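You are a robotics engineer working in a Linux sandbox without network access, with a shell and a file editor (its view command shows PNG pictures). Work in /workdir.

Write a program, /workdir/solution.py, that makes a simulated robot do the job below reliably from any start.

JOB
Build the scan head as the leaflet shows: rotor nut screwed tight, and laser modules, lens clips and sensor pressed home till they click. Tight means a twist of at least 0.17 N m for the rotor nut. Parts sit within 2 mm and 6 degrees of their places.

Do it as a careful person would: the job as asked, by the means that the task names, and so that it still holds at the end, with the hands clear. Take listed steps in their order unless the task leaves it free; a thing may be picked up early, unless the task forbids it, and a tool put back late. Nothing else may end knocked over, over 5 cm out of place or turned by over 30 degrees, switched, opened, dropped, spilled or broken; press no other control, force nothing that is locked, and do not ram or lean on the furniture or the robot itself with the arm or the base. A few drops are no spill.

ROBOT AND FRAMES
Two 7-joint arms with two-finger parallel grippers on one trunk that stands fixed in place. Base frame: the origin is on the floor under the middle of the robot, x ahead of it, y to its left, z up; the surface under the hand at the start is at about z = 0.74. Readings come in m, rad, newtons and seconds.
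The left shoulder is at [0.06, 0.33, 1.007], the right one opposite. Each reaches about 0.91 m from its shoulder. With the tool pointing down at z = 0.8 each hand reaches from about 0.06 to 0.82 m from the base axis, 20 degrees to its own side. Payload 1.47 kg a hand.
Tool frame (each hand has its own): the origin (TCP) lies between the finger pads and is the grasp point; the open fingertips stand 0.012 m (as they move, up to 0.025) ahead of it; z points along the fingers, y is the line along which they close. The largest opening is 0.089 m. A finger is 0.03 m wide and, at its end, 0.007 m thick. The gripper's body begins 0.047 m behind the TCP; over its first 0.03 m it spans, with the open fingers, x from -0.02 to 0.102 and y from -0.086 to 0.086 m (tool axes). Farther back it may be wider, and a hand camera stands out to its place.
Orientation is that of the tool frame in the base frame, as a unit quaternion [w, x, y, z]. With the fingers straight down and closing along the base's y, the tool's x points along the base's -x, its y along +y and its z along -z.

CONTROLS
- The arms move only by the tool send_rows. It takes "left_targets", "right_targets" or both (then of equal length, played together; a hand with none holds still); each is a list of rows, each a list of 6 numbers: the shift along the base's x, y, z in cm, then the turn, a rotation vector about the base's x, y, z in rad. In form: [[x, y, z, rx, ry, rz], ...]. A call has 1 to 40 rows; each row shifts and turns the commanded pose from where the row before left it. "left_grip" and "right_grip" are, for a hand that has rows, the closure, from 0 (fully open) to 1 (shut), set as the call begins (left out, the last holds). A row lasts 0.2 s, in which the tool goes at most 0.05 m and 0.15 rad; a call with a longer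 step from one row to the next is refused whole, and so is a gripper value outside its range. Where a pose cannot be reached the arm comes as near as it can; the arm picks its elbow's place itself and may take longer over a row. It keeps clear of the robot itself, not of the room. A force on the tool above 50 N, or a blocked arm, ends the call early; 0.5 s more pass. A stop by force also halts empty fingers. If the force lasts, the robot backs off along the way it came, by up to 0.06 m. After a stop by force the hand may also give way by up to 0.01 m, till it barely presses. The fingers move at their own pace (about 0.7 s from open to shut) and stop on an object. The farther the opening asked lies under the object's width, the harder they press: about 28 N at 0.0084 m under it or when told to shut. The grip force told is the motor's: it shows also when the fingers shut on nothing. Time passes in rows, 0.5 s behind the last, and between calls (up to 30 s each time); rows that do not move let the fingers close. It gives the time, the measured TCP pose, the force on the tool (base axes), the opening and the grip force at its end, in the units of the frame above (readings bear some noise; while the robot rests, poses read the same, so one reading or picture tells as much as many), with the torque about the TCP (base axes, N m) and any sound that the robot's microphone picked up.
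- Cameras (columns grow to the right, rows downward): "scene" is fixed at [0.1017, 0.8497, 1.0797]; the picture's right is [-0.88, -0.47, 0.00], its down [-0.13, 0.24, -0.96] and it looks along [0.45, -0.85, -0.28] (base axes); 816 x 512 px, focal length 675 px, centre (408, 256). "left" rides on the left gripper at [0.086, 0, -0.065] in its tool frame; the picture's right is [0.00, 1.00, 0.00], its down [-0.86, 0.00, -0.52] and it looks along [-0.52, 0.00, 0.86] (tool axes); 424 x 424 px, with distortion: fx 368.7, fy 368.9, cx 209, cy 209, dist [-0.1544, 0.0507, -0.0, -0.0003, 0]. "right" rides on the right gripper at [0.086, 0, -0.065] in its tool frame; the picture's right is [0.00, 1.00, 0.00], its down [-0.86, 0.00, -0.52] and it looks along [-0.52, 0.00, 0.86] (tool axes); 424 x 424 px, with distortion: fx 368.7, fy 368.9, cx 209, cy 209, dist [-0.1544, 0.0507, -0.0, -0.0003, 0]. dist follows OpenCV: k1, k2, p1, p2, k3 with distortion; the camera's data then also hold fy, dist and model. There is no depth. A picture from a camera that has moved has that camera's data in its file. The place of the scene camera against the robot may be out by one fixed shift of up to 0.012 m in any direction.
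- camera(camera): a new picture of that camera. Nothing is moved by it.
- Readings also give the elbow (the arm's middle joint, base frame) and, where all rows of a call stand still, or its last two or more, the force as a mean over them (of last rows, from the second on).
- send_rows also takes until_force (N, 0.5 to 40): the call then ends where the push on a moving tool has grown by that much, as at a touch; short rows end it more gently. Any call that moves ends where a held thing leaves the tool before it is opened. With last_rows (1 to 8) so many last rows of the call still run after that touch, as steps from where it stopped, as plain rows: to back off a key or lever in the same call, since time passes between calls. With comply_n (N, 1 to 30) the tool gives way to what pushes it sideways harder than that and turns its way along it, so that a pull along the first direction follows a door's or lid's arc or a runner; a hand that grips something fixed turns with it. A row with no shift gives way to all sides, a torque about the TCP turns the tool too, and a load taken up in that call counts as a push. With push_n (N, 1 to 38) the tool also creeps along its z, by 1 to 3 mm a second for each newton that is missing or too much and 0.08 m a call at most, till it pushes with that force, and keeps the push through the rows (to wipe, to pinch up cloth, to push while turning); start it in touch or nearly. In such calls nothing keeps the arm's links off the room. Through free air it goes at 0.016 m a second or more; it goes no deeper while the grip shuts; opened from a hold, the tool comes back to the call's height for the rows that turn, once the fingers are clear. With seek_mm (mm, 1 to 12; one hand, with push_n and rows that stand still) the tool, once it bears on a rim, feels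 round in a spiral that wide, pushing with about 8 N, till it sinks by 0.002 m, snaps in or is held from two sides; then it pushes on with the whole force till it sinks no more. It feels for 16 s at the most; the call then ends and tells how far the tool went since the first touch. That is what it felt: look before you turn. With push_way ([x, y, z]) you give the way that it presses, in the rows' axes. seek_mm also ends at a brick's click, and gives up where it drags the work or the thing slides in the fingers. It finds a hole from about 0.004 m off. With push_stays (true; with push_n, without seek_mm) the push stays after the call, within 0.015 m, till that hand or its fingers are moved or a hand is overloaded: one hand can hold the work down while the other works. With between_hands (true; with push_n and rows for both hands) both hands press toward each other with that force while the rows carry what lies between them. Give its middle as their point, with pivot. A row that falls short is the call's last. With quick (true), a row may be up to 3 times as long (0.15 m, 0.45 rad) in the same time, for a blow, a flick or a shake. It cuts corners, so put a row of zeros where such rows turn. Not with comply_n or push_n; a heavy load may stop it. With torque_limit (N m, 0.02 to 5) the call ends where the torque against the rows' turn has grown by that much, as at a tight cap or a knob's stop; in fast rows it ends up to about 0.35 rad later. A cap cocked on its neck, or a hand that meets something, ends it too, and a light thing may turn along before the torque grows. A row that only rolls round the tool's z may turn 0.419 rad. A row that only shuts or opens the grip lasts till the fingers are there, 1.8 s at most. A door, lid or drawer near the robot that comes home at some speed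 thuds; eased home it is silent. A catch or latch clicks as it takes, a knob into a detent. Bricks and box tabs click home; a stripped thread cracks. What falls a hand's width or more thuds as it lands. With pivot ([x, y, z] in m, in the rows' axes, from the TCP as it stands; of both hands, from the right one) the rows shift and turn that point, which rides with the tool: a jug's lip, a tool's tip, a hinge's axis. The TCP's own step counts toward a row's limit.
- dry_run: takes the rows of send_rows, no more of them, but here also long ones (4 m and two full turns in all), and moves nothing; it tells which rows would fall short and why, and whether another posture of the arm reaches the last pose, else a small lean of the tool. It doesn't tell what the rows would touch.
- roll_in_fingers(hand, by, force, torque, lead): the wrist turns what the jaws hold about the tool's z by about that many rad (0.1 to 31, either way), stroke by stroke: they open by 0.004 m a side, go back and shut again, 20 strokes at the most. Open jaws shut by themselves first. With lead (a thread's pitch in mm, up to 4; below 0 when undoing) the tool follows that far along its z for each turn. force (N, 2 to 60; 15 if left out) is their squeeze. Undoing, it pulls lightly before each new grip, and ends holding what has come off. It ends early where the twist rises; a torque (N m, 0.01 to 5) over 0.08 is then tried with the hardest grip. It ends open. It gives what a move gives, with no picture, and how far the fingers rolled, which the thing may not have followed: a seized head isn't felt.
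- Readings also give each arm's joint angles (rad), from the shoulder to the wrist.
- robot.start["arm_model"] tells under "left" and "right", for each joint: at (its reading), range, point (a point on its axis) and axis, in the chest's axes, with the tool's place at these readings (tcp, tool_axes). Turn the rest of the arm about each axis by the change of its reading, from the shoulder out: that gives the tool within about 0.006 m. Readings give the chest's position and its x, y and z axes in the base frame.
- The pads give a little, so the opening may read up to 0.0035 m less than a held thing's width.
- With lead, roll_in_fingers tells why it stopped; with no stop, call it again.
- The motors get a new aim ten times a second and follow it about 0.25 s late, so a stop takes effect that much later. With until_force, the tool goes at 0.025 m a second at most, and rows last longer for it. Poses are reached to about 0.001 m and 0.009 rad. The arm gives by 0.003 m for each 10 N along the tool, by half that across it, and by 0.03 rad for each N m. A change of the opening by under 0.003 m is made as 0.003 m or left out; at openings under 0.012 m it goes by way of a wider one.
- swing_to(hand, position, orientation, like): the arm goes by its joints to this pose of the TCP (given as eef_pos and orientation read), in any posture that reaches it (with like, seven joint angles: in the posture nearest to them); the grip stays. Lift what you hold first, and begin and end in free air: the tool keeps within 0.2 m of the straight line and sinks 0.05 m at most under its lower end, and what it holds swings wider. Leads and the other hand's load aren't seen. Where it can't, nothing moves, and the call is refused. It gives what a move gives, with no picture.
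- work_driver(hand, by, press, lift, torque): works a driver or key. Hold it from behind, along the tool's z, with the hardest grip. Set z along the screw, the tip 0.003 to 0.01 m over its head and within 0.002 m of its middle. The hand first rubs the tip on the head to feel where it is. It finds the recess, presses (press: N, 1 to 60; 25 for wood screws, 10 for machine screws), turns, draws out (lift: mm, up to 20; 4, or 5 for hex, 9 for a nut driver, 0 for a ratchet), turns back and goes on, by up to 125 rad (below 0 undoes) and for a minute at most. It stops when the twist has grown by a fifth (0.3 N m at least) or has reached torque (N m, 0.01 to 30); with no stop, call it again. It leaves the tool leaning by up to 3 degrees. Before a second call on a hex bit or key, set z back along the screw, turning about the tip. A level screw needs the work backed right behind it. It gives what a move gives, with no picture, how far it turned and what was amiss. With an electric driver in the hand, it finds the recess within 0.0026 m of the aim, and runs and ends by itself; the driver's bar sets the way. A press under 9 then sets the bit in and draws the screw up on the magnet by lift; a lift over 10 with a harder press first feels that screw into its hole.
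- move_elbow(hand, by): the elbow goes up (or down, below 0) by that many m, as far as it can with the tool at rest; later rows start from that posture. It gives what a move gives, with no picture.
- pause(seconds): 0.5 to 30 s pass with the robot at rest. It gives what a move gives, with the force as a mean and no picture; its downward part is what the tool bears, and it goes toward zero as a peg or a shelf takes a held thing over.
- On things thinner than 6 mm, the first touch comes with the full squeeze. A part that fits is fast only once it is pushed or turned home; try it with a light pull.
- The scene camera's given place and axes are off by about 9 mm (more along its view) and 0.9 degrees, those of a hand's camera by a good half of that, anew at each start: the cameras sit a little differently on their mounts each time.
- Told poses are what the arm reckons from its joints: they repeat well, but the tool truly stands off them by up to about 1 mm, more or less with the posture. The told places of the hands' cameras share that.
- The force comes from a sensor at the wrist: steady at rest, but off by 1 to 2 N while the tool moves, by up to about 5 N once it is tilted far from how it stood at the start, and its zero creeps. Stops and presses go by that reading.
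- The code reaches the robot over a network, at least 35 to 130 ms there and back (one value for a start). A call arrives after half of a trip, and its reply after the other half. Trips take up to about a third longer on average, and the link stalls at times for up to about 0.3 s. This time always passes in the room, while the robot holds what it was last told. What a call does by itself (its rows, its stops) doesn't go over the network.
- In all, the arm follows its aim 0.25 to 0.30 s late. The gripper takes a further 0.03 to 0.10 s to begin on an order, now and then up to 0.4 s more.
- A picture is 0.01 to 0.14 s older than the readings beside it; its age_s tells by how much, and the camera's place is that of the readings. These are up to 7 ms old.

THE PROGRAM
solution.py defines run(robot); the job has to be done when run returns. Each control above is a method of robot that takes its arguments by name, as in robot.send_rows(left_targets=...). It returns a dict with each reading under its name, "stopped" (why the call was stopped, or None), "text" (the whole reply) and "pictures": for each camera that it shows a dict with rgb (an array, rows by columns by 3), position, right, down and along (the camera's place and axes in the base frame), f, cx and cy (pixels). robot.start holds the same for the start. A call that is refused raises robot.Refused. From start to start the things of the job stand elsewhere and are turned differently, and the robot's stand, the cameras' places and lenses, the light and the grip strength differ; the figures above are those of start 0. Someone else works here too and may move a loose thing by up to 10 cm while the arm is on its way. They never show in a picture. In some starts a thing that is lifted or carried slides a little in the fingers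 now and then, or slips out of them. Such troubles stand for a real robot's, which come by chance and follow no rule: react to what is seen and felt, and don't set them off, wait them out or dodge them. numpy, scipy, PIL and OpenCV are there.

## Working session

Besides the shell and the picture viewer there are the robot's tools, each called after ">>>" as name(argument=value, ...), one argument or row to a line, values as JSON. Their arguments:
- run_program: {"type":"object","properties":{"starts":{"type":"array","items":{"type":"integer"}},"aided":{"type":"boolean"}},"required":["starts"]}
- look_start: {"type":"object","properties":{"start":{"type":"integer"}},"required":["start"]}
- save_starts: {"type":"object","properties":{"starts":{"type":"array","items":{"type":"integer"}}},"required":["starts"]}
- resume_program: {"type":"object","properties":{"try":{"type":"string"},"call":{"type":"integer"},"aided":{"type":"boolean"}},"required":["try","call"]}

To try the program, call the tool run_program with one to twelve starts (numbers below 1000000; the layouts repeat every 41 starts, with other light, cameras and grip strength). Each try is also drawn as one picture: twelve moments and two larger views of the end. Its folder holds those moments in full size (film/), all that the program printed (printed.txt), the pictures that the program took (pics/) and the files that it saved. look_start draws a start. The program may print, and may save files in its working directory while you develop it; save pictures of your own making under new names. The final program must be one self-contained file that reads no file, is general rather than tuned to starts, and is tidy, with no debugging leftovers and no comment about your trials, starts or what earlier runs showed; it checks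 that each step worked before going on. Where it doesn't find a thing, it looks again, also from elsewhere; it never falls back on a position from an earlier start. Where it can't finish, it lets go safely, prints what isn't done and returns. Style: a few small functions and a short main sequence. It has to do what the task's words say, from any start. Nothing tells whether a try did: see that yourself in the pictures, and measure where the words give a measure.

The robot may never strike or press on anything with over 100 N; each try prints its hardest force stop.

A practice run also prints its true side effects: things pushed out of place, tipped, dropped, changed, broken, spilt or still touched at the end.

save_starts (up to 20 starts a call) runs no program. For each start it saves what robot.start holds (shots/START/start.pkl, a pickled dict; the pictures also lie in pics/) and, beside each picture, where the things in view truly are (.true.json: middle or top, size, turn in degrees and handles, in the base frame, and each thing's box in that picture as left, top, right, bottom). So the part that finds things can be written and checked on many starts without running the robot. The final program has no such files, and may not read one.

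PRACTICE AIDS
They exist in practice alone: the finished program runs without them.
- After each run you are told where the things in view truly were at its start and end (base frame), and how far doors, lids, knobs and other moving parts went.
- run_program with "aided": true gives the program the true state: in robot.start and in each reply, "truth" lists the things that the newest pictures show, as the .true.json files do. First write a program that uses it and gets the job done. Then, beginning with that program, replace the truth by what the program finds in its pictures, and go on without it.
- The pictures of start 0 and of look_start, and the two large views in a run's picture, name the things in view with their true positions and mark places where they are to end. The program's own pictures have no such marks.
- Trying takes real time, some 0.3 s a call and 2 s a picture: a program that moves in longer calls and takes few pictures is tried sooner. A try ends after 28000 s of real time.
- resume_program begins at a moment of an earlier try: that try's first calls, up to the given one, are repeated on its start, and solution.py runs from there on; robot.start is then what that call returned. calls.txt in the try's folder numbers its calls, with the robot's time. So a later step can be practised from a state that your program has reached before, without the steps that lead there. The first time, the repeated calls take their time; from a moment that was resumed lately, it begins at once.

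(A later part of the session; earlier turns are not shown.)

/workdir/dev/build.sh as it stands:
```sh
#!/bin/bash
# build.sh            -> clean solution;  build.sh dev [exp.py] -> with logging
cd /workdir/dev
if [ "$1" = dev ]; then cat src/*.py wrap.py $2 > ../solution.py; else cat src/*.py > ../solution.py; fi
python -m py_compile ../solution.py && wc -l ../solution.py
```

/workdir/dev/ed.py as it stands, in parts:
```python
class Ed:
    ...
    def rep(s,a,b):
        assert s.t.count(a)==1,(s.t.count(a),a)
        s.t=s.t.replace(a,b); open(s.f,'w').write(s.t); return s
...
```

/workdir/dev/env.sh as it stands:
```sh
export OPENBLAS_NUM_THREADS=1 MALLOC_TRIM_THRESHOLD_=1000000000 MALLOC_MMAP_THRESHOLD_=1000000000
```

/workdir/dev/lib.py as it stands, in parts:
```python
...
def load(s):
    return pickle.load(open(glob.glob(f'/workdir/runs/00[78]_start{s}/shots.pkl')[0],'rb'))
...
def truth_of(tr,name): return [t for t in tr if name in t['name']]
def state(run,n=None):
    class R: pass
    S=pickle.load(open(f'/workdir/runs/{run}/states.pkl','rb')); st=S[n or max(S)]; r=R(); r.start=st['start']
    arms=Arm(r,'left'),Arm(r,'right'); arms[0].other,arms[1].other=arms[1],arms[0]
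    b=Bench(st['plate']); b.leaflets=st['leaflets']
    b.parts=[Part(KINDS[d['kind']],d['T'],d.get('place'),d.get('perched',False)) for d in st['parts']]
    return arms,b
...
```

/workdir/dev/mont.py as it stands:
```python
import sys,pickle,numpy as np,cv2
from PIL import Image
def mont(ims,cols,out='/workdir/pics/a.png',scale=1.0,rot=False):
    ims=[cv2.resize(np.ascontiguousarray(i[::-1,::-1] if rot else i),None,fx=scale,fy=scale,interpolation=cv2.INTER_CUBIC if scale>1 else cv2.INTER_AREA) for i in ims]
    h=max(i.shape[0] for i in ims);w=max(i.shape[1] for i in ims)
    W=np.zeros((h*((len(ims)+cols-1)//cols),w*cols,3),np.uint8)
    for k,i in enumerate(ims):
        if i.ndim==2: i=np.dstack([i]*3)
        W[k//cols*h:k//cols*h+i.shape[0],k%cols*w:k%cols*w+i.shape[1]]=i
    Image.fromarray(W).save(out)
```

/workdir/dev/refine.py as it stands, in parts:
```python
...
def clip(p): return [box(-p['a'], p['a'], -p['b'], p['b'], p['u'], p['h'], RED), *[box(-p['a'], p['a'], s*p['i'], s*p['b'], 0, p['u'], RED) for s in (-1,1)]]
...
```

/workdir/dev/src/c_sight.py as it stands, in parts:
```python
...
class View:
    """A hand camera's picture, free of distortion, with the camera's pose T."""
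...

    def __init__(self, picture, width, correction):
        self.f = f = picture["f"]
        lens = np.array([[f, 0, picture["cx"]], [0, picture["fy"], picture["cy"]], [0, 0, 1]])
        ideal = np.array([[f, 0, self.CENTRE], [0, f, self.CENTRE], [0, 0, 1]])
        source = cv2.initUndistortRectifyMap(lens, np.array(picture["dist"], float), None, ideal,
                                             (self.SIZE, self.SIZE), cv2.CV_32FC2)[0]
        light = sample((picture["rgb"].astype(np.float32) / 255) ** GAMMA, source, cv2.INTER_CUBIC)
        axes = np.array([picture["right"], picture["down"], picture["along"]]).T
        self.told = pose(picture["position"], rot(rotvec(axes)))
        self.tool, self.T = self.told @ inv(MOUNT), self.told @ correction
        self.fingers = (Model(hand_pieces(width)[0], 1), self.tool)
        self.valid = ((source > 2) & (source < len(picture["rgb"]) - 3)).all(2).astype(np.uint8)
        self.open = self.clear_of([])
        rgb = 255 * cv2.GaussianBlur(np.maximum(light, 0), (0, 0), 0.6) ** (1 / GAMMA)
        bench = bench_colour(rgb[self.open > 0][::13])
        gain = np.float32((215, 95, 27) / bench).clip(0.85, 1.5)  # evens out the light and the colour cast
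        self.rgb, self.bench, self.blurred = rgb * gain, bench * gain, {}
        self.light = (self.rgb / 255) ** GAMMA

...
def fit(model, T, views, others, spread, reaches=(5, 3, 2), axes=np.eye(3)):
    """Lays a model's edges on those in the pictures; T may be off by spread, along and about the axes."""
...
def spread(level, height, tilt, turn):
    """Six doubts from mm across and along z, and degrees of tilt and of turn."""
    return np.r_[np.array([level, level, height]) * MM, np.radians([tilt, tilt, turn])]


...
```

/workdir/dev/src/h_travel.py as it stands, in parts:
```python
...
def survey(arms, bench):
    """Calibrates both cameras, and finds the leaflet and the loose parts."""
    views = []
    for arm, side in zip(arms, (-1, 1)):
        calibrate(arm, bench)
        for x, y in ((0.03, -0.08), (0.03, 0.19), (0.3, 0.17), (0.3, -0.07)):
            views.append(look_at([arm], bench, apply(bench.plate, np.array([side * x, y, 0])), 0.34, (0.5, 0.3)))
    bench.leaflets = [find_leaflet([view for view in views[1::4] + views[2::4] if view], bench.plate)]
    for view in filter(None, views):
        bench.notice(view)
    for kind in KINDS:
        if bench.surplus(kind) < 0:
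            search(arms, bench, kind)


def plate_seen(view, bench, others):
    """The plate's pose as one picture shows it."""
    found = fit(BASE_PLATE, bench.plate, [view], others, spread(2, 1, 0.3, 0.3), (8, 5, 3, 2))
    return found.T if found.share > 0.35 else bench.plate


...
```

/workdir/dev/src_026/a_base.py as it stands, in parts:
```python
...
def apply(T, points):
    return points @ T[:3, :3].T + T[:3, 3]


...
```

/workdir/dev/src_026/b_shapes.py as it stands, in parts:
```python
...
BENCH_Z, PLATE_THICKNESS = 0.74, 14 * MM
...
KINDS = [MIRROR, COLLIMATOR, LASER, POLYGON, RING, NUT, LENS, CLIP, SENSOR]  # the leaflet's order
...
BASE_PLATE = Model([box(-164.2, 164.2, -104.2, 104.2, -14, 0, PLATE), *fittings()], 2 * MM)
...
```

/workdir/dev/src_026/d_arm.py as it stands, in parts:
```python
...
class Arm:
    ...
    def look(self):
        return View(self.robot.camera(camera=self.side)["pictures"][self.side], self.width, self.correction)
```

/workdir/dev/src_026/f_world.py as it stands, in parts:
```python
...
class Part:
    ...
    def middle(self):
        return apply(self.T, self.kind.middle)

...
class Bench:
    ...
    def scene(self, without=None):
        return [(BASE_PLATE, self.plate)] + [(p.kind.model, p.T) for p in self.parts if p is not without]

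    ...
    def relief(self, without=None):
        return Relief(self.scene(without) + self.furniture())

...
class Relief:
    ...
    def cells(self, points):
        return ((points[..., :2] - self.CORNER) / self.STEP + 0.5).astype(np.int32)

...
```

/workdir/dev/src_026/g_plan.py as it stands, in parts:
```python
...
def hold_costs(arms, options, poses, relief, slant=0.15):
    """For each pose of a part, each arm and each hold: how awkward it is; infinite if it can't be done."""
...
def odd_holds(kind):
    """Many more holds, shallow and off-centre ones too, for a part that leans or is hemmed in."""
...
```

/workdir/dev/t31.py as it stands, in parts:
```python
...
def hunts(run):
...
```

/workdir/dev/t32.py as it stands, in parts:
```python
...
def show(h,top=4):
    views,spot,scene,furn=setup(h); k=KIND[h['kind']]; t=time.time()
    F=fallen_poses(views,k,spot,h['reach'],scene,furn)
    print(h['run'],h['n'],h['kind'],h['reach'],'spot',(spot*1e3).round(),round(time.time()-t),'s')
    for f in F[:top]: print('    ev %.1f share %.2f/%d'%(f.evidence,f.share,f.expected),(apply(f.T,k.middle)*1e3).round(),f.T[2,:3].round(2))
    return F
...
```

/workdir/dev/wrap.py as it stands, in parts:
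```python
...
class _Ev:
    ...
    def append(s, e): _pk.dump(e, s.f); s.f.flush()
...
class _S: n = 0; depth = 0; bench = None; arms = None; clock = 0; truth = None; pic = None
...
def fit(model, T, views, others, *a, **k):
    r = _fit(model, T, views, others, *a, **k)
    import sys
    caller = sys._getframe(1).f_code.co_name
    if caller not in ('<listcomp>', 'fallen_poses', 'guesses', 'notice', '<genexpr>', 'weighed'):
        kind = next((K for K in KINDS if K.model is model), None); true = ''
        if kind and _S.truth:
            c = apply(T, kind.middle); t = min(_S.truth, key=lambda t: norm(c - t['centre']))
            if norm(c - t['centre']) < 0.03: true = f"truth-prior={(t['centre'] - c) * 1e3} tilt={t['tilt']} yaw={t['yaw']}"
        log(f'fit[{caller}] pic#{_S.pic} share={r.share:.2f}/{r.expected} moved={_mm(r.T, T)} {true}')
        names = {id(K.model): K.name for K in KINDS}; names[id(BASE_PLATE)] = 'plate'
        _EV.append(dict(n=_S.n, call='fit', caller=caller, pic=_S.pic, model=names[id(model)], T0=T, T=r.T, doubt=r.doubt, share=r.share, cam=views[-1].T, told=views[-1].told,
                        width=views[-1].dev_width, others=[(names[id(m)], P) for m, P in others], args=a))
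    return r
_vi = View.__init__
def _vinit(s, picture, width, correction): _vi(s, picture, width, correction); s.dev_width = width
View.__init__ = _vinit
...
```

```bash
cd /workdir/dev; . ./env.sh; cat > /tmp/e.py <<'E'
from ed import Ed
e=Ed('src/h_travel.py')
e.rep('''def plate_seen(view, bench, others):
    """The plate's pose as one picture shows it."""
    found = fit(BASE_PLATE, bench.plate, [view], others, spread(2, 1, 0.3, 0.3), (8, 5, 3, 2))
    return found.T if found.share > 0.35 else bench.plate
''','''def plate_seen(views, bench, others):
    """The plate's pose as the pictures of one hand show it."""
    found = fit(BASE_PLATE, bench.plate, views, others, spread(2, 1, 0.3, 0.3), (8, 5, 3, 2))
    return found.T if found.share > 0.45 else bench.plate
''')
e.rep('''    for view in filter(None, views):
        view.T = bench.plate @ inv(plate_seen(view, bench, bench.scene()[1:])) @ view.T
    return list(filter(None, views))
''','''    for own in filter(None, ([view for view in views if view and view.side == arm.side] for arm in arms)):
        shift = bench.plate @ inv(plate_seen(own, bench, bench.scene()[1:]))
        for view in own:
            view.T = shift @ view.T
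    return list(filter(None, views))
''')
Ed('src/i_acts.py').rep("plate_seen(view, bench, others)","plate_seen([view], bench, others)")
e=Ed('src/c_sight.py')
e.rep('''    def __init__(self, picture, width, correction):
        self.f = f = picture["f"]
''','''    def __init__(self, picture, width, correction, side=None):
        self.side, self.f = side, picture["f"]
''')
e.rep('''[[f, 0, picture["cx"]]''','''[[self.f, 0, picture["cx"]]''')
e.rep('''[[f, 0, self.CENTRE], [0, f, self.CENTRE]''','''[[self.f, 0, self.CENTRE], [0, self.f, self.CENTRE]''')
Ed('src/d_arm.py').rep('''        return View(self.robot.camera(camera=self.side)["pictures"][self.side], self.width, self.correction)''','''        picture = self.robot.camera(camera=self.side)["pictures"][self.side]
        return View(picture, self.width, self.correction, self.side)''')
e=Ed('wrap.py')
e.rep("def _vinit(s, picture, width, correction): _vi(s, picture, width, correction); s.dev_width = width","def _vinit(s, picture, width, correction, side): _vi(s, picture, width, correction, side); s.dev_width = width; s.dev_pic = _S.pic")
e.rep("pic=_S.pic, model=names[id(model)]","pic=_S.pic, pics=[v.dev_pic for v in views], model=names[id(model)]")
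E
PYTHONPATH=. python /tmp/e.py; python - <<'E'
from t32 import *
for h in hunts('025_start32'):
    if 'rotor' in h['kind'] and h['n']==521: show(h,3); print(h['line'],truth_of(h['cams'][-1]['truth'],'nut'))
E
```

```text
025_start32 521 rotor nut 0.09 spot [ 565. -126.  767.] 3 s
    ev 6.9 share 0.80/296 [ 563. -125.  803.] [ 0.08 -0.04  1.  ]
    ev 0.7 share 0.46/146 [491. -33. 778.] [ 0.99 -0.04  0.15]
    ev 0.7 share 0.67/6 [492. -60. 745.] [ 0.99  0.   -0.12]
HUNT rotor nut 0.09 (array([ 563.27, -125.09,  803.11]), array([ 0.08, -0.04,  1.  ]), True) (array([ 2.27, -0.09,  0.11]), 0) [{'name': 'rotor nut', 'centre': [0.561, -0.125, 0.803], 'size': [0.024, 0.024, 0.016], 'yaw': -36.0, 'tilt': 0, 'foot_top_z': [0.795, 0.811]}]
```

```bash
cd /workdir/dev; . ./env.sh; cat > t61.py <<'E'
from lib import *
from t53 import why
bad=[x for i in (0,1) for x in pickle.load(open(f'cache/nohold{i}.pkl','rb')) if x[4]<7]
ims=[]
for run,i,k,T,n in bad:
    S=pickle.load(open(f'/workdir/runs/{run}/states.pkl','rb')); arms,b=state(run,min(S)); p=b.parts[i]; p.kind,p.T=KINDS[k],T
    r=b.relief(); im=cv2.applyColorMap((np.clip((r.maps[0]-BENCH_Z)/0.06,0,1)**0.6*255).astype('u1'),cv2.COLORMAP_VIRIDIS)[...,::-1]
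    u,v=r.cells(p.middle); ims.append(cv2.resize(np.ascontiguousarray(im[v-80:v+80,u-80:u+80].transpose(1,0,2)[::-1,::-1]),None,fx=2,fy=2,interpolation=0))
    n=np.isfinite(hold_costs(arms,odd_holds(p.kind),p.T[None],b.relief(p),0.7)).sum()
    print(run,p.kind.name,p.middle[:2],'leaflet frame',apply(inv(b.leaflets[0]),p.middle)[:2]*1e3,n)
mont(ims,4)
E
python t61.py
```

```text
025_start31 laser module [0.84 0.35] leaflet frame [-271.47   54.82] 0
025_start31 collimator lens [0.84 0.35] leaflet frame [-271.46   54.82] 0
026_start37 lens clip [ 0.75 -0.31] leaflet frame [286.62   8.15] 6
023_start20 lens clip [ 0.79 -0.2 ] leaflet frame [112.47 -40.54] 0
023_start20 clamp ring [ 0.8  -0.31] leaflet frame [219.67 -29.06] 2
023_start20 lens clip [ 0.8  -0.31] leaflet frame [219.67 -29.06] 0
024_start24 laser module [0.9  0.23] leaflet frame [-370.55  108.78] 1
024_start24 laser module [0.9  0.23] leaflet frame [-370.55  108.78] 0
024_start24 beam mirror [0.9  0.23] leaflet frame [-370.55  108.78] 2
025_start28 laser module [0.75 0.23] leaflet frame [-259.05   35.31] 6
026_start36 lens clip [ 0.77 -0.46] leaflet frame [308.97 -47.73] 0
026_start41 sensor [ 0.63 -0.24] leaflet frame [269.85 -17.45] 6
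```

View /workdir/pics/a.png

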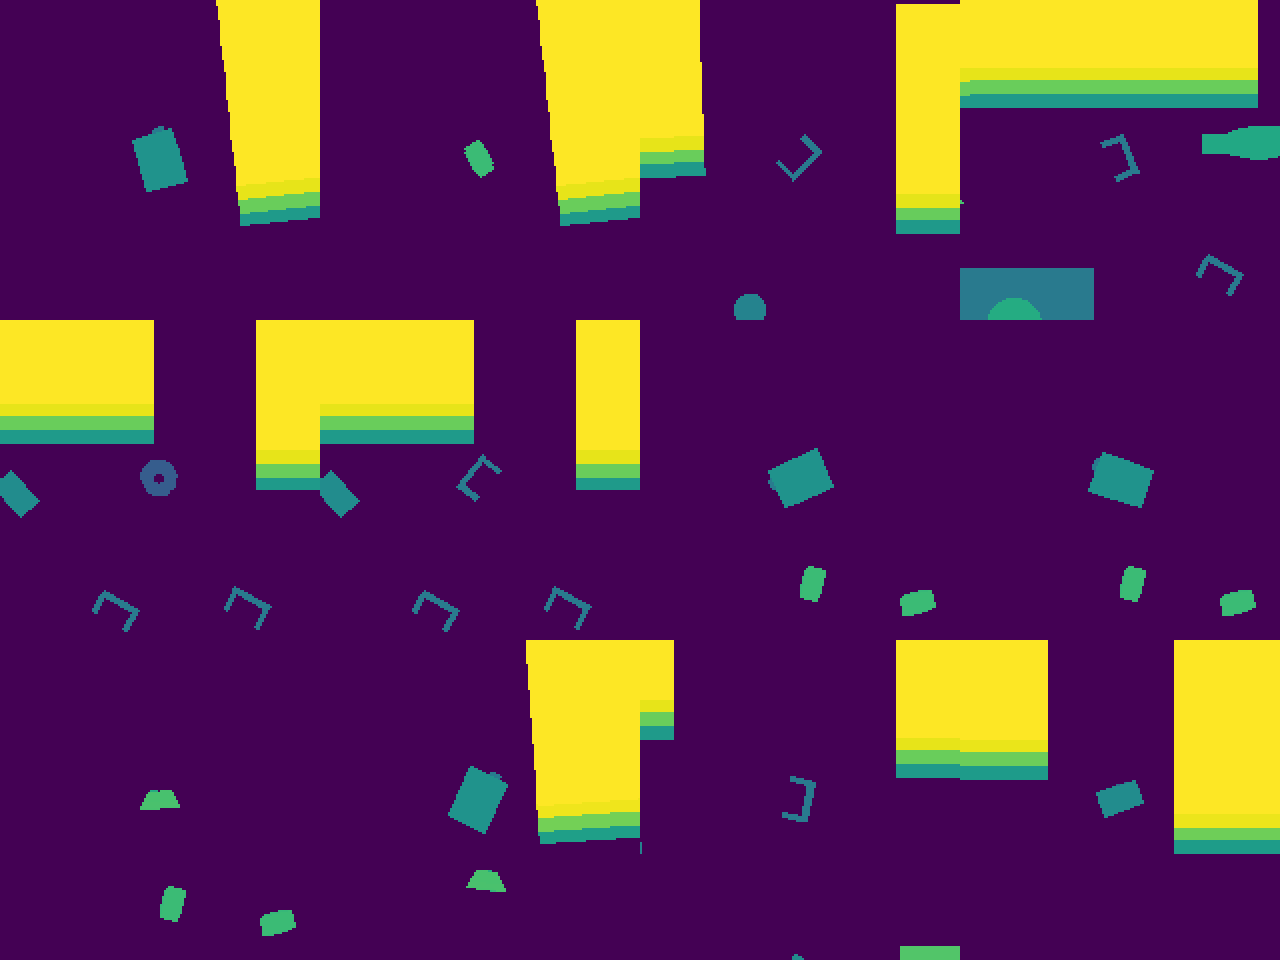

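```bash
cd /workdir/dev; . ./env.sh; ./build.sh dev; python -c "import ast;ast.parse(open('/workdir/solution.py').read())"; rm -rf ../runs/02[0-2]_*/pics ../runs/02[3-6]_*/pics ../runs/*/.link; df -h /workdir | tail -1
```

```text
1628 ../solution.py
/dev/vda        252G  7.1G   75G   9% /
```

>>> run_program(
  starts=[82,46,47,48,49,50,51,52],
  aided=true,
)

```text
start 82: the program ran to its end; ended at 2677 s after 859 calls; force stops 0; side effects: scan laser on the floor; picture: runs/027_start82/film.png
truly, at the start (base frame, m): collimator lens middle [0.319, 0.276, 0.756], turned -169.0 degrees; beam mirror middle [0.499, 0.382, 0.757], turned 56.0 degrees; collimator lens middle [0.24, 0.176, 0.756], turned 94.0 degrees; beam mirror middle [0.588, 0.023, 0.757], turned -124.0 degrees; collimator lens middle [0.557, 0.191, 0.756], turned -3.0 degrees; beam mirror middle [0.578, 0.065, 0.757], turned 0.0 degrees; collimator lens middle [0.405, 0.356, 0.756], turned 149.0 degrees; beam mirror middle [0.605, 0.156, 0.757], turned 11.0 degrees; polygon mirror middle [0.29, -0.193, 0.746], turned -94.0 degrees; clamp ring middle [0.25, -0.026, 0.744], turned -175.0 degrees; long scan lens middle [0.394, -0.15, 0.753], turned -62.0 degrees; laser module middle [0.344, 0.349, 0.75], turned 34.0 degrees; laser module middle [0.701, 0.305, 0.75], turned -136.0 degrees; laser module middle [0.581, 0.263, 0.75], turned -44.0 degrees; laser module middle [0.258, 0.355, 0.75], turned -103.0 degrees; rotor nut middle [0.493, -0.135, 0.748], turned 56.0 degrees
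truly, at the end (base frame, m): collimator lens middle [0.39, 0.115, 0.77], turned 90.0 degrees; beam mirror middle [0.445, 0.065, 0.771], turned -45.0 degrees; polygon mirror middle [0.29, -0.193, 0.746], turned -94.0 degrees; clamp ring middle [0.25, -0.026, 0.744], turned -175.0 degrees; long scan lens middle [0.394, -0.15, 0.753], turned -62.0 degrees; laser module middle [0.331, 0.115, 0.769], turned -90.0 degrees; rotor nut middle [0.493, -0.135, 0.748], turned 56.0 degrees; lens clip middle [0.241, 0.049, 0.747], turned -114.0 degrees; lens clip middle [0.258, -0.315, 0.747], turned -49.0 degrees; beam sensor middle [0.631, -0.243, 0.749], turned 178.0 degrees; filter bowl middle [0.38, -0.497, 0.827], turned -90.0 degrees; retaining nut middle [0.38, -0.497, 0.833], turned -90.0 degrees; clogged element middle [0.38, -0.497, 0.798], turned 90.0 degrees; new element middle [0.33, -0.647, 0.766], turned 90.0 degrees; waste tray middle [0.4, -0.347, 0.757], turned -90.0 degrees
Stopped: a laser module was not found. Not put in: laser module, laser module, laser module, polygon mirror, clamp ring, rotor nut, long scan lens, lens clip, lens clip, sensor
seated [4, 4, 1, 0, 0, 0, 0, 0, 0] real 2925

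start 46: the program ran to its end; ended at 1482 s after 685 calls; force stops 0; side effects: none; picture: runs/027_start46/film.png
truly, at the start (base frame, m): collimator lens middle [0.708, 0.223, 0.756], turned 146.0 degrees; beam mirror middle [0.646, 0.234, 0.757], turned 2.0 degrees; collimator lens middle [0.659, 0.308, 0.756], turned -74.0 degrees; beam mirror middle [0.433, 0.219, 0.757], turned 147.0 degrees; collimator lens middle [0.556, 0.179, 0.756], turned 155.0 degrees; beam mirror middle [0.718, 0.001, 0.757], turned 176.0 degrees; collimator lens middle [0.44, 0.273, 0.756], turned -173.0 degrees; beam mirror middle [0.734, 0.081, 0.757], turned 164.0 degrees; polygon mirror middle [0.396, -0.233, 0.746], turned -171.0 degrees; clamp ring middle [0.702, -0.184, 0.744], turned -128.0 degrees; long scan lens middle [0.479, -0.262, 0.753], turned -115.0 degrees; laser module middle [0.536, 0.323, 0.75], turned -145.0 degrees; laser module middle [0.398, -0.034, 0.75], turned -168.0 degrees; laser module middle [0.505, 0.227, 0.75], turned 154.0 degrees; laser module middle [0.389, 0.296, 0.75], turned -95.0 degrees; rotor nut middle [0.698, -0.046, 0.748], turned 166.0 degrees
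truly, at the end (base frame, m): collimator lens middle [0.54, 0.065, 0.77], turned -90.0 degrees; beam mirror middle [0.595, -0.035, 0.771], turned -45.0 degrees; collimator lens middle [0.54, -0.035, 0.77], turned 91.0 degrees; beam mirror middle [0.595, 0.015, 0.771], turned -45.0 degrees; collimator lens middle [0.54, 0.115, 0.77], turned -90.0 degrees; beam mirror middle [0.595, 0.065, 0.771], turned -45.0 degrees; collimator lens middle [0.54, 0.015, 0.77], turned 90.0 degrees; beam mirror middle [0.595, 0.115, 0.771], turned -45.0 degrees; polygon mirror middle [0.612, -0.125, 0.774], turned 90.0 degrees; clamp ring middle [0.612, -0.125, 0.784], turned -27.0 degrees; long scan lens middle [0.528, -0.12, 0.767], turned 90.0 degrees; laser module middle [0.481, 0.015, 0.769], turned -90.0 degrees; laser module middle [0.482, 0.115, 0.769], turned -90.0 degrees; laser module middle [0.482, 0.065, 0.769], turned -90.0 degrees; laser module middle [0.482, -0.035, 0.77], turned -90.0 degrees; rotor nut middle [0.612, -0.125, 0.796], turned -91.0 degrees
seated [4, 4, 4, 1, 1, 1, 1, 2, 1] real 1158

start 47: the program ran to its end; ended at 1436 s after 655 calls; force stops 0; side effects: none; picture: runs/027_start47/film.png
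truly, at the start (base frame, m): collimator lens middle [0.715, -0.156, 0.756], turned 46.0 degrees; beam mirror middle [0.713, 0.184, 0.757], turned 142.0 degrees; collimator lens middle [0.476, 0.041, 0.756], turned 62.0 degrees; beam mirror middle [0.349, -0.054, 0.757], turned 62.0 degrees; collimator lens middle [0.599, 0.168, 0.756], turned 130.0 degrees; beam mirror middle [0.34, -0.185, 0.757], turned -135.0 degrees; collimator lens middle [0.401, 0.2, 0.756], turned -120.0 degrees; beam mirror middle [0.655, -0.07, 0.757], turned -103.0 degrees; polygon mirror middle [0.351, -0.35, 0.746], turned 4.0 degrees; clamp ring middle [0.476, -0.421, 0.744], turned 33.0 degrees; long scan lens middle [0.566, -0.408, 0.753], turned -5.0 degrees; laser module middle [0.661, 0.174, 0.75], turned 85.0 degrees; laser module middle [0.586, 0.097, 0.75], turned -144.0 degrees; laser module middle [0.369, 0.065, 0.75], turned 28.0 degrees; laser module middle [0.498, 0.132, 0.75], turned -134.0 degrees; rotor nut middle [0.624, -0.485, 0.748], turned 83.0 degrees
truly, at the end (base frame, m): collimator lens middle [0.49, -0.135, 0.77], turned -89.0 degrees; beam mirror middle [0.545, -0.185, 0.771], turned -45.0 degrees; collimator lens middle [0.49, -0.035, 0.77], turned -90.0 degrees; beam mirror middle [0.545, -0.135, 0.771], turned -44.0 degrees; collimator lens middle [0.49, -0.085, 0.77], turned -90.0 degrees; beam mirror middle [0.545, -0.085, 0.771], turned -45.0 degrees; collimator lens middle [0.49, -0.185, 0.77], turned 90.0 degrees; beam mirror middle [0.545, -0.035, 0.771], turned -45.0 degrees; polygon mirror middle [0.562, -0.275, 0.774], turned -45.0 degrees; clamp ring middle [0.562, -0.275, 0.784], turned 135.0 degrees; long scan lens middle [0.478,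 -0.27, 0.767], turned 90.0 degrees; laser module middle [0.431, -0.185, 0.769], turned -90.0 degrees; laser module middle [0.431, -0.085, 0.77], turned -90.0 degrees; laser module middle [0.432, -0.035, 0.769], turned -90.0 degrees; laser module middle [0.432, -0.135, 0.769], turned -90.0 degrees; rotor nut middle [0.562, -0.275, 0.796], turned -163.0 degrees
seated [4, 4, 4, 1, 1, 1, 1, 2, 1] real 1094

start 48: the program ran to its end; ended at 1498 s after 687 calls; force stops 0; side effects: none; picture: runs/027_start48/film.png
truly, at the start (base frame, m): collimator lens middle [0.691, 0.018, 0.756], turned -119.0 degrees; beam mirror middle [0.349, -0.233, 0.757], turned 37.0 degrees; collimator lens middle [0.654, -0.07, 0.756], turned -78.0 degrees; beam mirror middle [0.458, 0.134, 0.757], turned -19.0 degrees; collimator lens middle [0.616, 0.173, 0.756], turned -28.0 degrees; beam mirror middle [0.35, 0.085, 0.757], turned -110.0 degrees; collimator lens middle [0.549, 0.152, 0.756], turned -83.0 degrees; beam mirror middle [0.365, 0.14, 0.757], turned 30.0 degrees; polygon mirror middle [0.495, -0.453, 0.746], turned 34.0 degrees; clamp ring middle [0.603, -0.374, 0.744], turned -69.0 degrees; long scan lens middle [0.606, -0.449, 0.753], turned 159.0 degrees; laser module middle [0.43, 0.068, 0.75], turned -80.0 degrees; laser module middle [0.347, -0.019, 0.75], turned -24.0 degrees; laser module middle [0.559, 0.1, 0.75], turned 80.0 degrees; laser module middle [0.671, 0.074, 0.75], turned 94.0 degrees; rotor nut middle [0.69, -0.187, 0.748], turned 62.0 degrees
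truly, at the end (base frame, m): collimator lens middle [0.49, -0.185, 0.77], turned 90.0 degrees; beam mirror middle [0.544, -0.085, 0.771], turned -45.0 degrees; collimator lens middle [0.49, -0.085, 0.77], turned 90.0 degrees; beam mirror middle [0.545, -0.136, 0.771], turned -45.0 degrees; collimator lens middle [0.49, -0.135, 0.77], turned -90.0 degrees; beam mirror middle [0.545, -0.035, 0.771], turned -45.0 degrees; beam mirror middle [0.545, -0.185, 0.771], turned -45.0 degrees; polygon mirror middle [0.562, -0.275, 0.774], turned -47.0 degrees; clamp ring middle [0.562, -0.275, 0.784], turned 51.0 degrees; long scan lens middle [0.478, -0.271, 0.767], turned -90.0 degrees; laser module middle [0.431, -0.085, 0.769], turned -90.0 degrees; laser module middle [0.431, -0.135, 0.769], turned -90.0 degrees; laser module middle [0.431, -0.185, 0.77], turned -90.0 degrees; rotor nut middle [0.562, -0.275, 0.796], turned 173.0 degrees; lens clip middle [0.478, -0.23, 0.775], turned -90.0 degrees; lens clip middle [0.478, -0.31, 0.775], turned -89.0 degrees
seated [4, 4, 4, 1, 1, 1, 1, 2, 1] real 1153

start 49: the program ran to its end; ended at 1284 s after 569 calls; force stops 0; side effects: none; picture: runs/027_start49/film.png
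truly, at the start (base frame, m): collimator lens middle [0.343, 0.178, 0.756], turned 48.0 degrees; beam mirror middle [0.6, 0.213, 0.757], turned 49.0 degrees; collimator lens middle [0.472, 0.249, 0.756], turned 73.0 degrees; beam mirror middle [0.739, 0.238, 0.757], turned 42.0 degrees; collimator lens middle [0.64, 0.33, 0.756], turned -36.0 degrees; beam mirror middle [0.357, 0.099, 0.757], turned -56.0 degrees; collimator lens middle [0.413, 0.192, 0.756], turned 89.0 degrees; beam mirror middle [0.48, 0.328, 0.757], turned -175.0 degrees; polygon mirror middle [0.52, -0.255, 0.746], turned -90.0 degrees; clamp ring middle [0.587, -0.259, 0.744], turned 155.0 degrees; long scan lens middle [0.383, -0.264, 0.753], turned 5.0 degrees; laser module middle [0.464, 0.196, 0.75], turned -180.0 degrees; laser module middle [0.385, 0.285, 0.75], turned -85.0 degrees; laser module middle [0.667, 0.19, 0.75], turned -54.0 degrees; laser module middle [0.651, 0.11, 0.75], turned 141.0 degrees; rotor nut middle [0.639, -0.076, 0.748], turned -126.0 degrees
truly, at the end (base frame, m): collimator lens middle [0.49, 0.065, 0.77], turned -90.0 degrees; beam mirror middle [0.545, 0.115, 0.771], turned -45.0 degrees; collimator lens middle [0.49, 0.015, 0.77], turned -90.0 degrees; beam mirror middle [0.545, -0.035, 0.771], turned -45.0 degrees; collimator lens middle [0.49, -0.035, 0.77], turned 90.0 degrees; beam mirror middle [0.545, 0.065, 0.771], turned -45.0 degrees; collimator lens middle [0.49, 0.115, 0.77], turned -90.0 degrees; beam mirror middle [0.545, 0.015, 0.771], turned -45.0 degrees; polygon mirror middle [0.52, -0.255, 0.746], turned -90.0 degrees; clamp ring middle [0.587, -0.259, 0.744], turned 155.0 degrees; long scan lens middle [0.383, -0.264, 0.753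], turned 5.0 degrees; laser module middle [0.432, 0.115, 0.769], turned -90.0 degrees; laser module middle [0.432, 0.015, 0.769], turned -90.0 degrees; laser module middle [0.432, 0.065, 0.769], turned -89.0 degrees; laser module middle [0.459, 0.406, 0.75], turned 138.0 degrees; rotor nut middle [0.639, -0.076, 0.748], turned -126.0 degrees
Stopped: a laser module could not be put in. Not put in: laser module, polygon mirror, clamp ring, rotor nut, long scan lens, lens clip, lens clip, sensor
seated [4, 4, 3, 0, 0, 0, 0, 0, 0] real 1289

start 50: the program ran to its end; ended at 1419 s after 662 calls; force stops 0; side effects: none; picture: runs/027_start50/film.png
truly, at the start (base frame, m): collimator lens middle [0.737, 0.098, 0.756], turned -169.0 degrees; beam mirror middle [0.618, 0.212, 0.757], turned 177.0 degrees; collimator lens middle [0.663, 0.133, 0.756], turned -127.0 degrees; beam mirror middle [0.543, 0.24, 0.757], turned 103.0 degrees; collimator lens middle [0.74, 0.163, 0.756], turned -119.0 degrees; beam mirror middle [0.387, 0.282, 0.757], turned -49.0 degrees; collimator lens middle [0.518, 0.194, 0.756], turned -36.0 degrees; beam mirror middle [0.441, 0.266, 0.757], turned 12.0 degrees; polygon mirror middle [0.608, -0.317, 0.746], turned -87.0 degrees; clamp ring middle [0.73, -0.379, 0.744], turned 50.0 degrees; long scan lens middle [0.491, -0.324, 0.753], turned -20.0 degrees; laser module middle [0.476, 0.133, 0.75], turned 121.0 degrees; laser module middle [0.726, -0.004, 0.75], turned -160.0 degrees; laser module middle [0.665, 0.282, 0.75], turned -114.0 degrees; laser module middle [0.379, 0.22, 0.75], turned -63.0 degrees; rotor nut middle [0.742, -0.262, 0.748], turned -115.0 degrees
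truly, at the end (base frame, m): collimator lens middle [0.54, 0.015, 0.77], turned -90.0 degrees; beam mirror middle [0.595, 0.065, 0.771], turned -45.0 degrees; collimator lens middle [0.54, 0.065, 0.77], turned 89.0 degrees; beam mirror middle [0.595, 0.015, 0.771], turned -45.0 degrees; collimator lens middle [0.539, -0.085, 0.77], turned -90.0 degrees; beam mirror middle [0.594, -0.085, 0.771], turned -45.0 degrees; collimator lens middle [0.54, -0.035, 0.77], turned 90.0 degrees; beam mirror middle [0.595, -0.035, 0.771], turned -45.0 degrees; polygon mirror middle [0.611, -0.175, 0.774], turned 180.0 degrees; clamp ring middle [0.611, -0.175, 0.784], turned -60.0 degrees; long scan lens middle [0.528, -0.17, 0.767], turned 90.0 degrees; laser module middle [0.482, 0.065, 0.769], turned -90.0 degrees; laser module middle [0.481, 0.015, 0.769], turned -90.0 degrees; laser module middle [0.481, -0.085, 0.769], turned -90.0 degrees; laser module middle [0.481, -0.035, 0.769], turned -90.0 degrees; rotor nut middle [0.612, -0.175, 0.796], turned -13.0 degrees
seated [4, 4, 4, 1, 1, 1, 1, 2, 1] real 1059

start 51: the program ran to its end; ended at 1474 s after 678 calls; force stops 0; side effects: none; picture: runs/027_start51/film.png
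truly, at the start (base frame, m): collimator lens middle [0.412, -0.003, 0.756], turned -22.0 degrees; beam mirror middle [0.698, 0.058, 0.757], turned 51.0 degrees; collimator lens middle [0.73, 0.216, 0.756], turned -149.0 degrees; beam mirror middle [0.416, 0.211, 0.757], turned 54.0 degrees; collimator lens middle [0.548, 0.185, 0.756], turned 82.0 degrees; beam mirror middle [0.659, 0.271, 0.757], turned 146.0 degrees; collimator lens middle [0.386, 0.127, 0.756], turned 163.0 degrees; beam mirror middle [0.69, 0.187, 0.757], turned -68.0 degrees; polygon mirror middle [0.743, -0.262, 0.746], turned -75.0 degrees; clamp ring middle [0.388, -0.061, 0.744], turned 25.0 degrees; long scan lens middle [0.466, -0.242, 0.753], turned -162.0 degrees; laser module middle [0.478, 0.253, 0.75], turned -72.0 degrees; laser module middle [0.619, 0.213, 0.75], turned 37.0 degrees; laser module middle [0.559, 0.278, 0.75], turned 73.0 degrees; laser module middle [0.787, 0.282, 0.75], turned 33.0 degrees; rotor nut middle [0.691, -0.15, 0.748], turned 149.0 degrees
truly, at the end (base frame, m): collimator lens middle [0.54, 0.015, 0.77], turned 90.0 degrees; beam mirror middle [0.595, 0.065, 0.771], turned -45.0 degrees; collimator lens middle [0.54, -0.035, 0.77], turned 90.0 degrees; beam mirror middle [0.595, 0.015, 0.771], turned -45.0 degrees; collimator lens middle [0.54, 0.115, 0.77], turned -90.0 degrees; beam mirror middle [0.595, -0.035, 0.771], turned -45.0 degrees; collimator lens middle [0.54, 0.065, 0.77], turned 90.0 degrees; beam mirror middle [0.595, 0.115, 0.771], turned -45.0 degrees; polygon mirror middle [0.612, -0.125, 0.774], turned 180.0 degrees; clamp ring middle [0.612, -0.125, 0.784], turned 139.0 degrees; long scan lens middle [0.528, -0.12, 0.767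], turned 90.0 degrees; laser module middle [0.482, 0.115, 0.769], turned -90.0 degrees; laser module middle [0.482, 0.065, 0.769], turned -90.0 degrees; laser module middle [0.482, 0.015, 0.769], turned -90.0 degrees; laser module middle [0.481, -0.035, 0.77], turned -90.0 degrees; rotor nut middle [0.612, -0.125, 0.796], turned -120.0 degrees
seated [4, 4, 4, 1, 1, 1, 1, 2, 1] real 1149

start 52: the program ran to its end; ended at 1513 s after 705 calls; force stops 1, the hardest at 50 N; side effects: none; picture: runs/027_start52/film.png
truly, at the start (base frame, m): collimator lens middle [0.426, 0.097, 0.756], turned -151.0 degrees; beam mirror middle [0.434, 0.248, 0.757], turned -64.0 degrees; collimator lens middle [0.619, 0.139, 0.756], turned -140.0 degrees; beam mirror middle [0.346, 0.078, 0.757], turned -178.0 degrees; collimator lens middle [0.667, -0.031, 0.756], turned 65.0 degrees; beam mirror middle [0.576, 0.213, 0.757], turned 90.0 degrees; collimator lens middle [0.575, 0.075, 0.756], turned 66.0 degrees; beam mirror middle [0.433, 0.174, 0.757], turned 61.0 degrees; polygon mirror middle [0.67, -0.217, 0.746], turned -55.0 degrees; clamp ring middle [0.72, -0.359, 0.744], turned 77.0 degrees; long scan lens middle [0.373, -0.431, 0.753], turned 23.0 degrees; laser module middle [0.371, 0.133, 0.75], turned 112.0 degrees; laser module middle [0.528, 0.134, 0.75], turned -169.0 degrees; laser module middle [0.517, 0.213, 0.75], turned -136.0 degrees; laser module middle [0.372, 0.22, 0.75], turned -24.0 degrees; rotor nut middle [0.673, -0.358, 0.748], turned 34.0 degrees
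truly, at the end (base frame, m): collimator lens middle [0.49, -0.085, 0.77], turned 90.0 degrees; beam mirror middle [0.545, -0.135, 0.771], turned -45.0 degrees; collimator lens middle [0.49, -0.135, 0.77], turned 90.0 degrees; beam mirror middle [0.545, 0.015, 0.771], turned -45.0 degrees; collimator lens middle [0.49, -0.035, 0.77], turned -90.0 degrees; beam mirror middle [0.545, -0.085, 0.771], turned -45.0 degrees; collimator lens middle [0.49, 0.015, 0.77], turned -90.0 degrees; beam mirror middle [0.545, -0.035, 0.771], turned -45.0 degrees; polygon mirror middle [0.562, -0.225, 0.774], turned 179.0 degrees; clamp ring middle [0.562, -0.225, 0.784], turned -162.0 degrees; long scan lens middle [0.478, -0.22, 0.767], turned -90.0 degrees; laser module middle [0.432, -0.035, 0.769], turned -90.0 degrees; laser module middle [0.432, 0.015, 0.769], turned -90.0 degrees; laser module middle [0.432, -0.085, 0.769], turned -90.0 degrees; laser module middle [0.432, -0.135, 0.769], turned -90.0 degrees; rotor nut middle [0.562, -0.225, 0.796], turned 134.0 degrees
seated [4, 4, 4, 1, 1, 1, 1, 2, 1] real 1151
```

```bash
cd /workdir/dev; cat brief.py; grep -n "TROUBLE\|LOSE\|HUNT\|REFUSED\|NOTRIGHT" ../runs/027_start82/log.txt | cut -c1-200 | head -30; echo; grep -n "TROUBLE\|LOSE\|HUNT\|REFUSED\|NOTRIGHT" ../runs/027_start49/log.txt | cut -c1-200 | head -20; echo;  grep -n "TROUBLE\|LOSE\|HUNT\|REFUSED\|NOTRIGHT\|50 N\|limit" ../runs/027_start52/log.txt | cut -c1-200 | head
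```

```text
import sys,re
# brief.py run [from_line] [count]
L=[]
for l in open(f'/workdir/runs/{sys.argv[1]}/log.txt'):
    l=l.strip()
    if l.startswith('step'):
        m=re.search(r"'(left|right)', 'lean', (\d+), (\d+), 'w', ([\d.]+), 'place', (\w+).*at \[(.*?)\] up \[(.*?)\] to \[(.*?)\]",l)
        if not m: L.append('None'); continue
        f=lambda s,n=0:','.join(str(round(float(x),n) if n else round(float(x))) for x in s.split())
        L.append(f"{kind[:5]} {m[1][0]}{m[2]}/{m[3]} w{float(m[4])*1e3:.0f} @{f(m[6])} up{f(m[7],1)}>"+(f"P{m[5]}" if m[5]!='None' else f(m[8])))
    elif re.match(r'> (next_step|way_out)',l): kind=l.split("'")[1]; L+=['WO']*('way_out' in l)
    elif l.startswith('state kept'): L.append('='+l.split()[-1]+'\n')
    elif l.startswith('> review []'): pass
    elif re.search('TROUBLE|LOSE|REFUSED|INJECT|HUNT|NOTRIGHT|left the tool|> review|> search|> making|> drag|Trace|Error',l):
        l=re.sub(r'array|\(|\)|real=.*|TROUBLE |a move was stopped: ','',l); l=re.sub(r'(\d\d)\.\d*',r'\1',l); L.append(re.sub(' +',' ',l)[:100 if 'HUNT' in l else 60])
out=[]
for l in L:
    if out and out[-1]==l: continue
    out.append(l)
s=' | '.join(out).replace('\n | ','\n').split('\n')
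a=int(sys.argv[2]) if len(sys.argv)>2 else 0; n=int(sys.argv[3]) if len(sys.argv)>3 else 1500
for x in s[a:]:
    if re.search('[A-Z]{4}|None|stopped|missed',x): print(x[:n])
116:   NOTRIGHT collimator lens 1
182:   TROUBLE set_down a move was stopped: stopped (left hand): the held thing left the tool; the commanded pose is now the measured one
186:   LOSE laser module [504.63 359.54 829.18]
190:    HUNT laser module 0.09 (array([487.72, 423.41, 750.  ]), array([1., 0., 0.]), False) (array([-0.28,  0.41,  0.  ]), 90)
258:   TROUBLE set_down a move was stopped: stopped (left hand): the held thing left the tool; the commanded pose is now the measured one
262:   LOSE laser module [257.45 354.01 800.36]
266:    HUNT laser module 0.09 None None
271:    HUNT laser module 0.1 None None
275:    HUNT laser module 0.1 None None
279:    HUNT laser module 0.1 None None
283:    HUNT laser module 0.1 None None
287:    HUNT laser module 0.1 None None
291:    HUNT laser module 0.1 None None
295:    HUNT laser module 0.1 None None
299:    HUNT laser module 0.1 None None
303:    HUNT laser module 0.1 None None
307:    HUNT laser module 0.1 None None
313:    HUNT laser module 0.1 None None
317:    HUNT laser module 0.1 None None
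323:    HUNT laser module 0.1 None None
327:    HUNT laser module 0.1 None None
331:    HUNT laser module 0.1 None None
335:    HUNT laser module 0.1 None None
339:    HUNT laser module 0.1 None None
343:    HUNT laser module 0.1 None None
348:    HUNT laser module 0.1 None None
352:    HUNT laser module 0.1 None None
356:    HUNT laser module 0.1 None None
360:    HUNT laser module 0.1 None None
367:    HUNT laser module 0.1 None None

27:   TROUBLE put_in a beam mirror did not go in
354:   TROUBLE put_in a move was stopped: stopped (left hand): the held thing left the tool; the commanded pose is now the measured one
358:   LOSE laser module [473.54 315.43 825.36]
362:    HUNT laser module 0.09 (array([422.49, 343.9 , 750.  ]), array([-1.,  0.,  0.]), False) (array([ 0.49, -0.1 ,  0.  ]), 90)
417:   TROUBLE set_down a move was stopped: stopped in row 2 (left hand): the held thing left the tool; the commanded pose is now the measured one
421:   LOSE laser module [422.45 342.99 799.9 ]
425:    HUNT laser module 0.09 (array([459.24, 405.83, 750.  ]), array([1., 0., 0.]), False) (array([ 0.24, -0.17,  0.  ]), 90)
427:   LOSE laser module [459.24 405.83 750.  ]
429:   LOSE laser module [459.21 405.59 749.57]
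431:   LOSE laser module [459.34 405.63 749.46]
433:   LOSE laser module [459.36 405.6  749.51]
435:   LOSE laser module [459.37 405.59 749.58]
437:   LOSE laser module [459.37 405.62 749.49]
439:   LOSE laser module [459.38 405.59 749.46]
441:   LOSE laser module [459.35 405.63 749.46]
443:   LOSE laser module [459.38 405.61 749.5 ]
445:   LOSE laser module [459.4  405.6  749.45]
447:   LOSE laser module [459.4  405.61 749.45]
449:   LOSE laser module [459.38 405.61 749.52]
451:   LOSE laser module [459.36 405.64 749.45]

385:   TROUBLE pick a rotor nut doesn't lie as it seemed to
387:   LOSE rotor nut [ 673.05 -355.93  747.78]
391:    HUNT rotor nut 0.025 None None
395:    LOSE sensor [333.67 233.4  748.97]
518:   #633 send r 1 {'push_n': 18, 'seek_mm': 3} t=1361 p=[ 478.  -260.8  801.7] F=[ 0.9 -0.2  1. ] M=[0.08 0.02 0.01] w=29.9 STOP the force on the tool passed its limit at 50 N (the readings are fro
519:   #634 send r 8 {'push_n': 30} t=1363 p=[ 478.3 -260.8  801.3] F=[-12.4  -3.3  29.8] M=[0.13 0.58 0.06] w=29.9  stops so far: 1, the hardest at 50 N
520:   TROUBLE put_in a lens clip did not go in
522:   #635 send r 1 {'right_grip': 1.0} t=1364 p=[ 478.3 -260.8  801.3] F=[-12.4  -3.2  29.7] M=[0.12 0.59 0.08] w=29.9  stops so far: 1, the hardest at 50 N
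524:    #636 send r 2  t=1366 p=[ 478.2 -261.   833.7] F=[ 0.  -0.1 -0.2] M=[0.01 0.02 0.  ] w=29.9  stops so far: 1, the hardest at 50 N
525:    #638 send r 2 {'until_force': 8} t=1370 p=[ 507.3 -344.9  806.9] F=[ 0.  -0.4 -0.2] M=[0.05 0.01 0.01] w=29.9  stops so far: 1, the hardest at 50 N
```

```bash
cd /workdir/dev; sed -n 246,262p ../runs/027_start82/log.txt | cut -c1-210; echo; sed -n 424,432p ../runs/027_start49/log.txt | cut -c1-200; echo; sed -n 383,400p ../runs/027_start52/log.txt | cut -c1-180;  sed -n 505,521p ../runs/027_start52/log.txt | cut -c1-420
```

```text
 > install [] n=314 real=556 cpu=140
  > inspect ['laser module'] n=314 real=556 cpu=140
  > next_step ['laser module'] n=316 real=562 cpu=143
   step ('left', 'lean', 25, 25, 'w', 0.03, 'place', None, 0.12, 'at [257.09 354.88 749.98] up [ 1.  0. -0.] to [536.18 294.04 750.  ]')
  > pick ['left', 'laser module'] n=316 real=570 cpu=146
   #317 send l 1 {'left_grip': 0.55} t=627 p=[261.8 349.2 847.4] F=[-0.2  0.  -0.4] M=[ 0.04  0.   -0.02] w=40.0  
   #319 send l 1 {'until_force': 8} t=630 p=[259.2 364.7 806.5] F=[ 0.1  0.2 -1.2] M=[-0.07  0.04 -0.01] w=40.0  
   fit[pick] pic#320 share=0.84/108 moved=[ 0.2  -0.95  0.09 -0.45  0.05 -0.14] truth-prior=[0.91 0.12 0.02] tilt=90 yaw=-103.0
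   #321 send l 2 {'until_force': 5} t=633 p=[258.7 363.9 772.1] F=[ 0.1  0.6 -1.4] M=[-0.14  0.05 -0.03] w=40.0  
   #322 send l 1 {'left_grip': 1.0} t=634 p=[258.2 363.9 771.3] F=[-0.3  0.2 -1.1] M=[-0.06 -0.01  0.  ] w=30.1  
  > set_down ['left'] n=322 real=574 cpu=146
   #324 swin l 0  t=635 p=[259.1 364.  821.6] F=[-0.2  0.1 -1.3] M=[-0.07  0.    0.  ] w=0.0 STOP the held thing left the tool 
   TROUBLE set_down a move was stopped: stopped (left hand): the held thing left the tool; the commanded pose is now the measured one
  > recover ['left'] n=324 real=575 cpu=146
   #325 send l 1 {'left_grip': 1.0} t=636 p=[259.1 363.9 821.6] F=[-0.2  0.3 -1.3] M=[-0.1  0.   0. ] w=0.0  heard: thud
   #326 send l 1 {'left_grip': 0.55} t=637 p=[259.1 363.9 821.6] F=[-0.3  0.  -1.4] M=[-0.07 -0.02  0.  ] w=40.0  
   LOSE laser module [257.45 354.01 800.36]

    fallen views=4 ev=10.0 10.0 share=0.84
    HUNT laser module 0.09 (array([459.24, 405.83, 750.  ]), array([1., 0., 0.]), False) (array([ 0.24, -0.17,  0.  ]), 90)
  > inspect ['laser module'] n=509 real=1025 cpu=301
   LOSE laser module [459.24 405.83 750.  ]
  > inspect ['laser module'] n=511 real=1048 cpu=306
   LOSE laser module [459.21 405.59 749.57]
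  > inspect ['laser module'] n=513 real=1062 cpu=311
   LOSE laser module [459.34 405.63 749.46]
  > inspect ['laser module'] n=515 real=1078 cpu=317

   #456 send r 1 {'until_force': 8} t=833 p=[ 672.8 -355.5  802.9] F=[-0.3 -0.5 -0.2] M=[ 0.07 -0.02  0.01] w=32.8  
   fit[pick] pic#457 share=0.02/64 moved=[-0.76 -1.85  0.04  0.   -0.   -0.35] 
   TROUBLE pick a rotor nut doesn't lie as it seemed to
  > inspect ['rotor nut'] n=457 real=650 cpu=140
   LOSE rotor nut [ 673.05 -355.93  747.78]
   > hunt ['rotor nut'] n=457 real=650 cpu=140
    fit[plate_seen] pic#467 share=0.92/491 moved=[ 0.39  0.62  0.33  0.08  0.04 -0.06] 
    fallen views=4 ev=-4.2 -4.3 share=0.06
    HUNT rotor nut 0.025 None None
  > search ['rotor nut'] n=467 real=674 cpu=146
   > inspect ['sensor'] n=467 real=674 cpu=146
    #472 send l 3 {'until_force': 8} t=866 p=[342.  223.7 846.7] F=[0.1 0.4 0.1] M=[-0.06  0.   -0.02] w=29.9  
    LOSE sensor [333.67 233.4  748.97]
  > inspect ['rotor nut'] n=480 real=723 cpu=163
  > next_step ['rotor nut'] n=482 real=726 cpu=164
   step ('right', 'lean', 0, 0, 'w', 0.0234, 'place', 0, 0.12, 'at [ 645.34 -428.54  747.53] up [-0. -0.  1.] to [ 562.2  -223.83  787.19]')
  > pick ['right', 'rotor nut'] n=482 real=727 cpu=165
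   #483 send r 1 {'right_grip': 0.62} t=898 p=[ 642.8 -441.   845.8] F=[-0.2 -0.6  0.1] M=[0.07 0.   0.01] w=32.8  
   #614 send r 1 {'right_grip': 0.55} t=1318 p=[ 501.8 -381.6  769.5] F=[ 0.3 -0.6 -0.1] M=[ 0.04  0.08 -0.08] w=39.9  
  > inspect ['lens clip'] n=615 real=1008 cpu=209
  > next_step ['lens clip'] n=621 real=1017 cpu=211
   step ('right', 'lean', 0, 0, 'w', 0.0298, 'place', 1, 0.4, 'at [ 483.99 -396.01  748.57] up [-0. -0.  1.] to [ 478.21 -258.82  765.74]')
  > pick ['right', 'lens clip'] n=621 real=1018 cpu=212
   #622 send r 1 {'right_grip': 0.55} t=1331 p=[ 479.  -409.3  846.2] F=[ 0.1 -0.3  0. ] M=[0.06 0.03 0.  ] w=39.9  
   fit[pick] pic#624 share=0.74/92 moved=[-0.09  0.41 -0.2   0.06 -0.06 -0.14] 
   #625 send r 2 {'until_force': 5} t=1334 p=[ 484.  -395.1  776. ] F=[ 0.3 -0.2 -0.1] M=[0.03 0.04 0.02] w=39.9  
   #626 send r 1 {'right_grip': 1.0} t=1335 p=[ 484.  -395.2  776.2] F=[ 0.  -0.4  0.7] M=[0.05 0.03 0.01] w=29.6  
  > put_in ['right'] n=626 real=1020 cpu=212
   #630 send r 1 {'until_force': 8} t=1344 p=[ 477.6 -258.7  824.9] F=[ 0.2 -0.4 -0.2] M=[0.05 0.05 0.01] w=29.6  
   fit[plate_seen] pic#631 share=0.95/265 moved=[ 0.23  0.12  0.21  0.08 -0.05  0.03] 
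   #632 send r 10 {'until_force': 4} t=1346 p=[ 478.1 -259.2  813.1] F=[-0.2 -0.3  0.1] M=[0.05 0.03 0.  ] w=29.6 STOP the force on the tool changed by as much as was asked 
   #633 send r 1 {'push_n': 18, 'seek_mm': 3} t=1361 p=[ 478.  -260.8  801.7] F=[ 0.9 -0.2  1. ] M=[0.08 0.02 0.01] w=29.9 STOP the force on the tool passed its limit at 50 N (the readings are from after the stop) the right tool went since the first touch: [-0.0002, -0.0018, -0.0114] | stops so far: 1, the hardest at 50 N
   #634 send r 8 {'push_n': 30} t=1363 p=[ 478.3 -260.8  801.3] F=[-12.4  -3.3  29.8] M=[0.13 0.58 0.06] w=29.9  stops so far: 1, the hardest at 50 N
   TROUBLE put_in a lens clip did not go in
  > recover ['right'] n=634 real=1041 cpu=212
```

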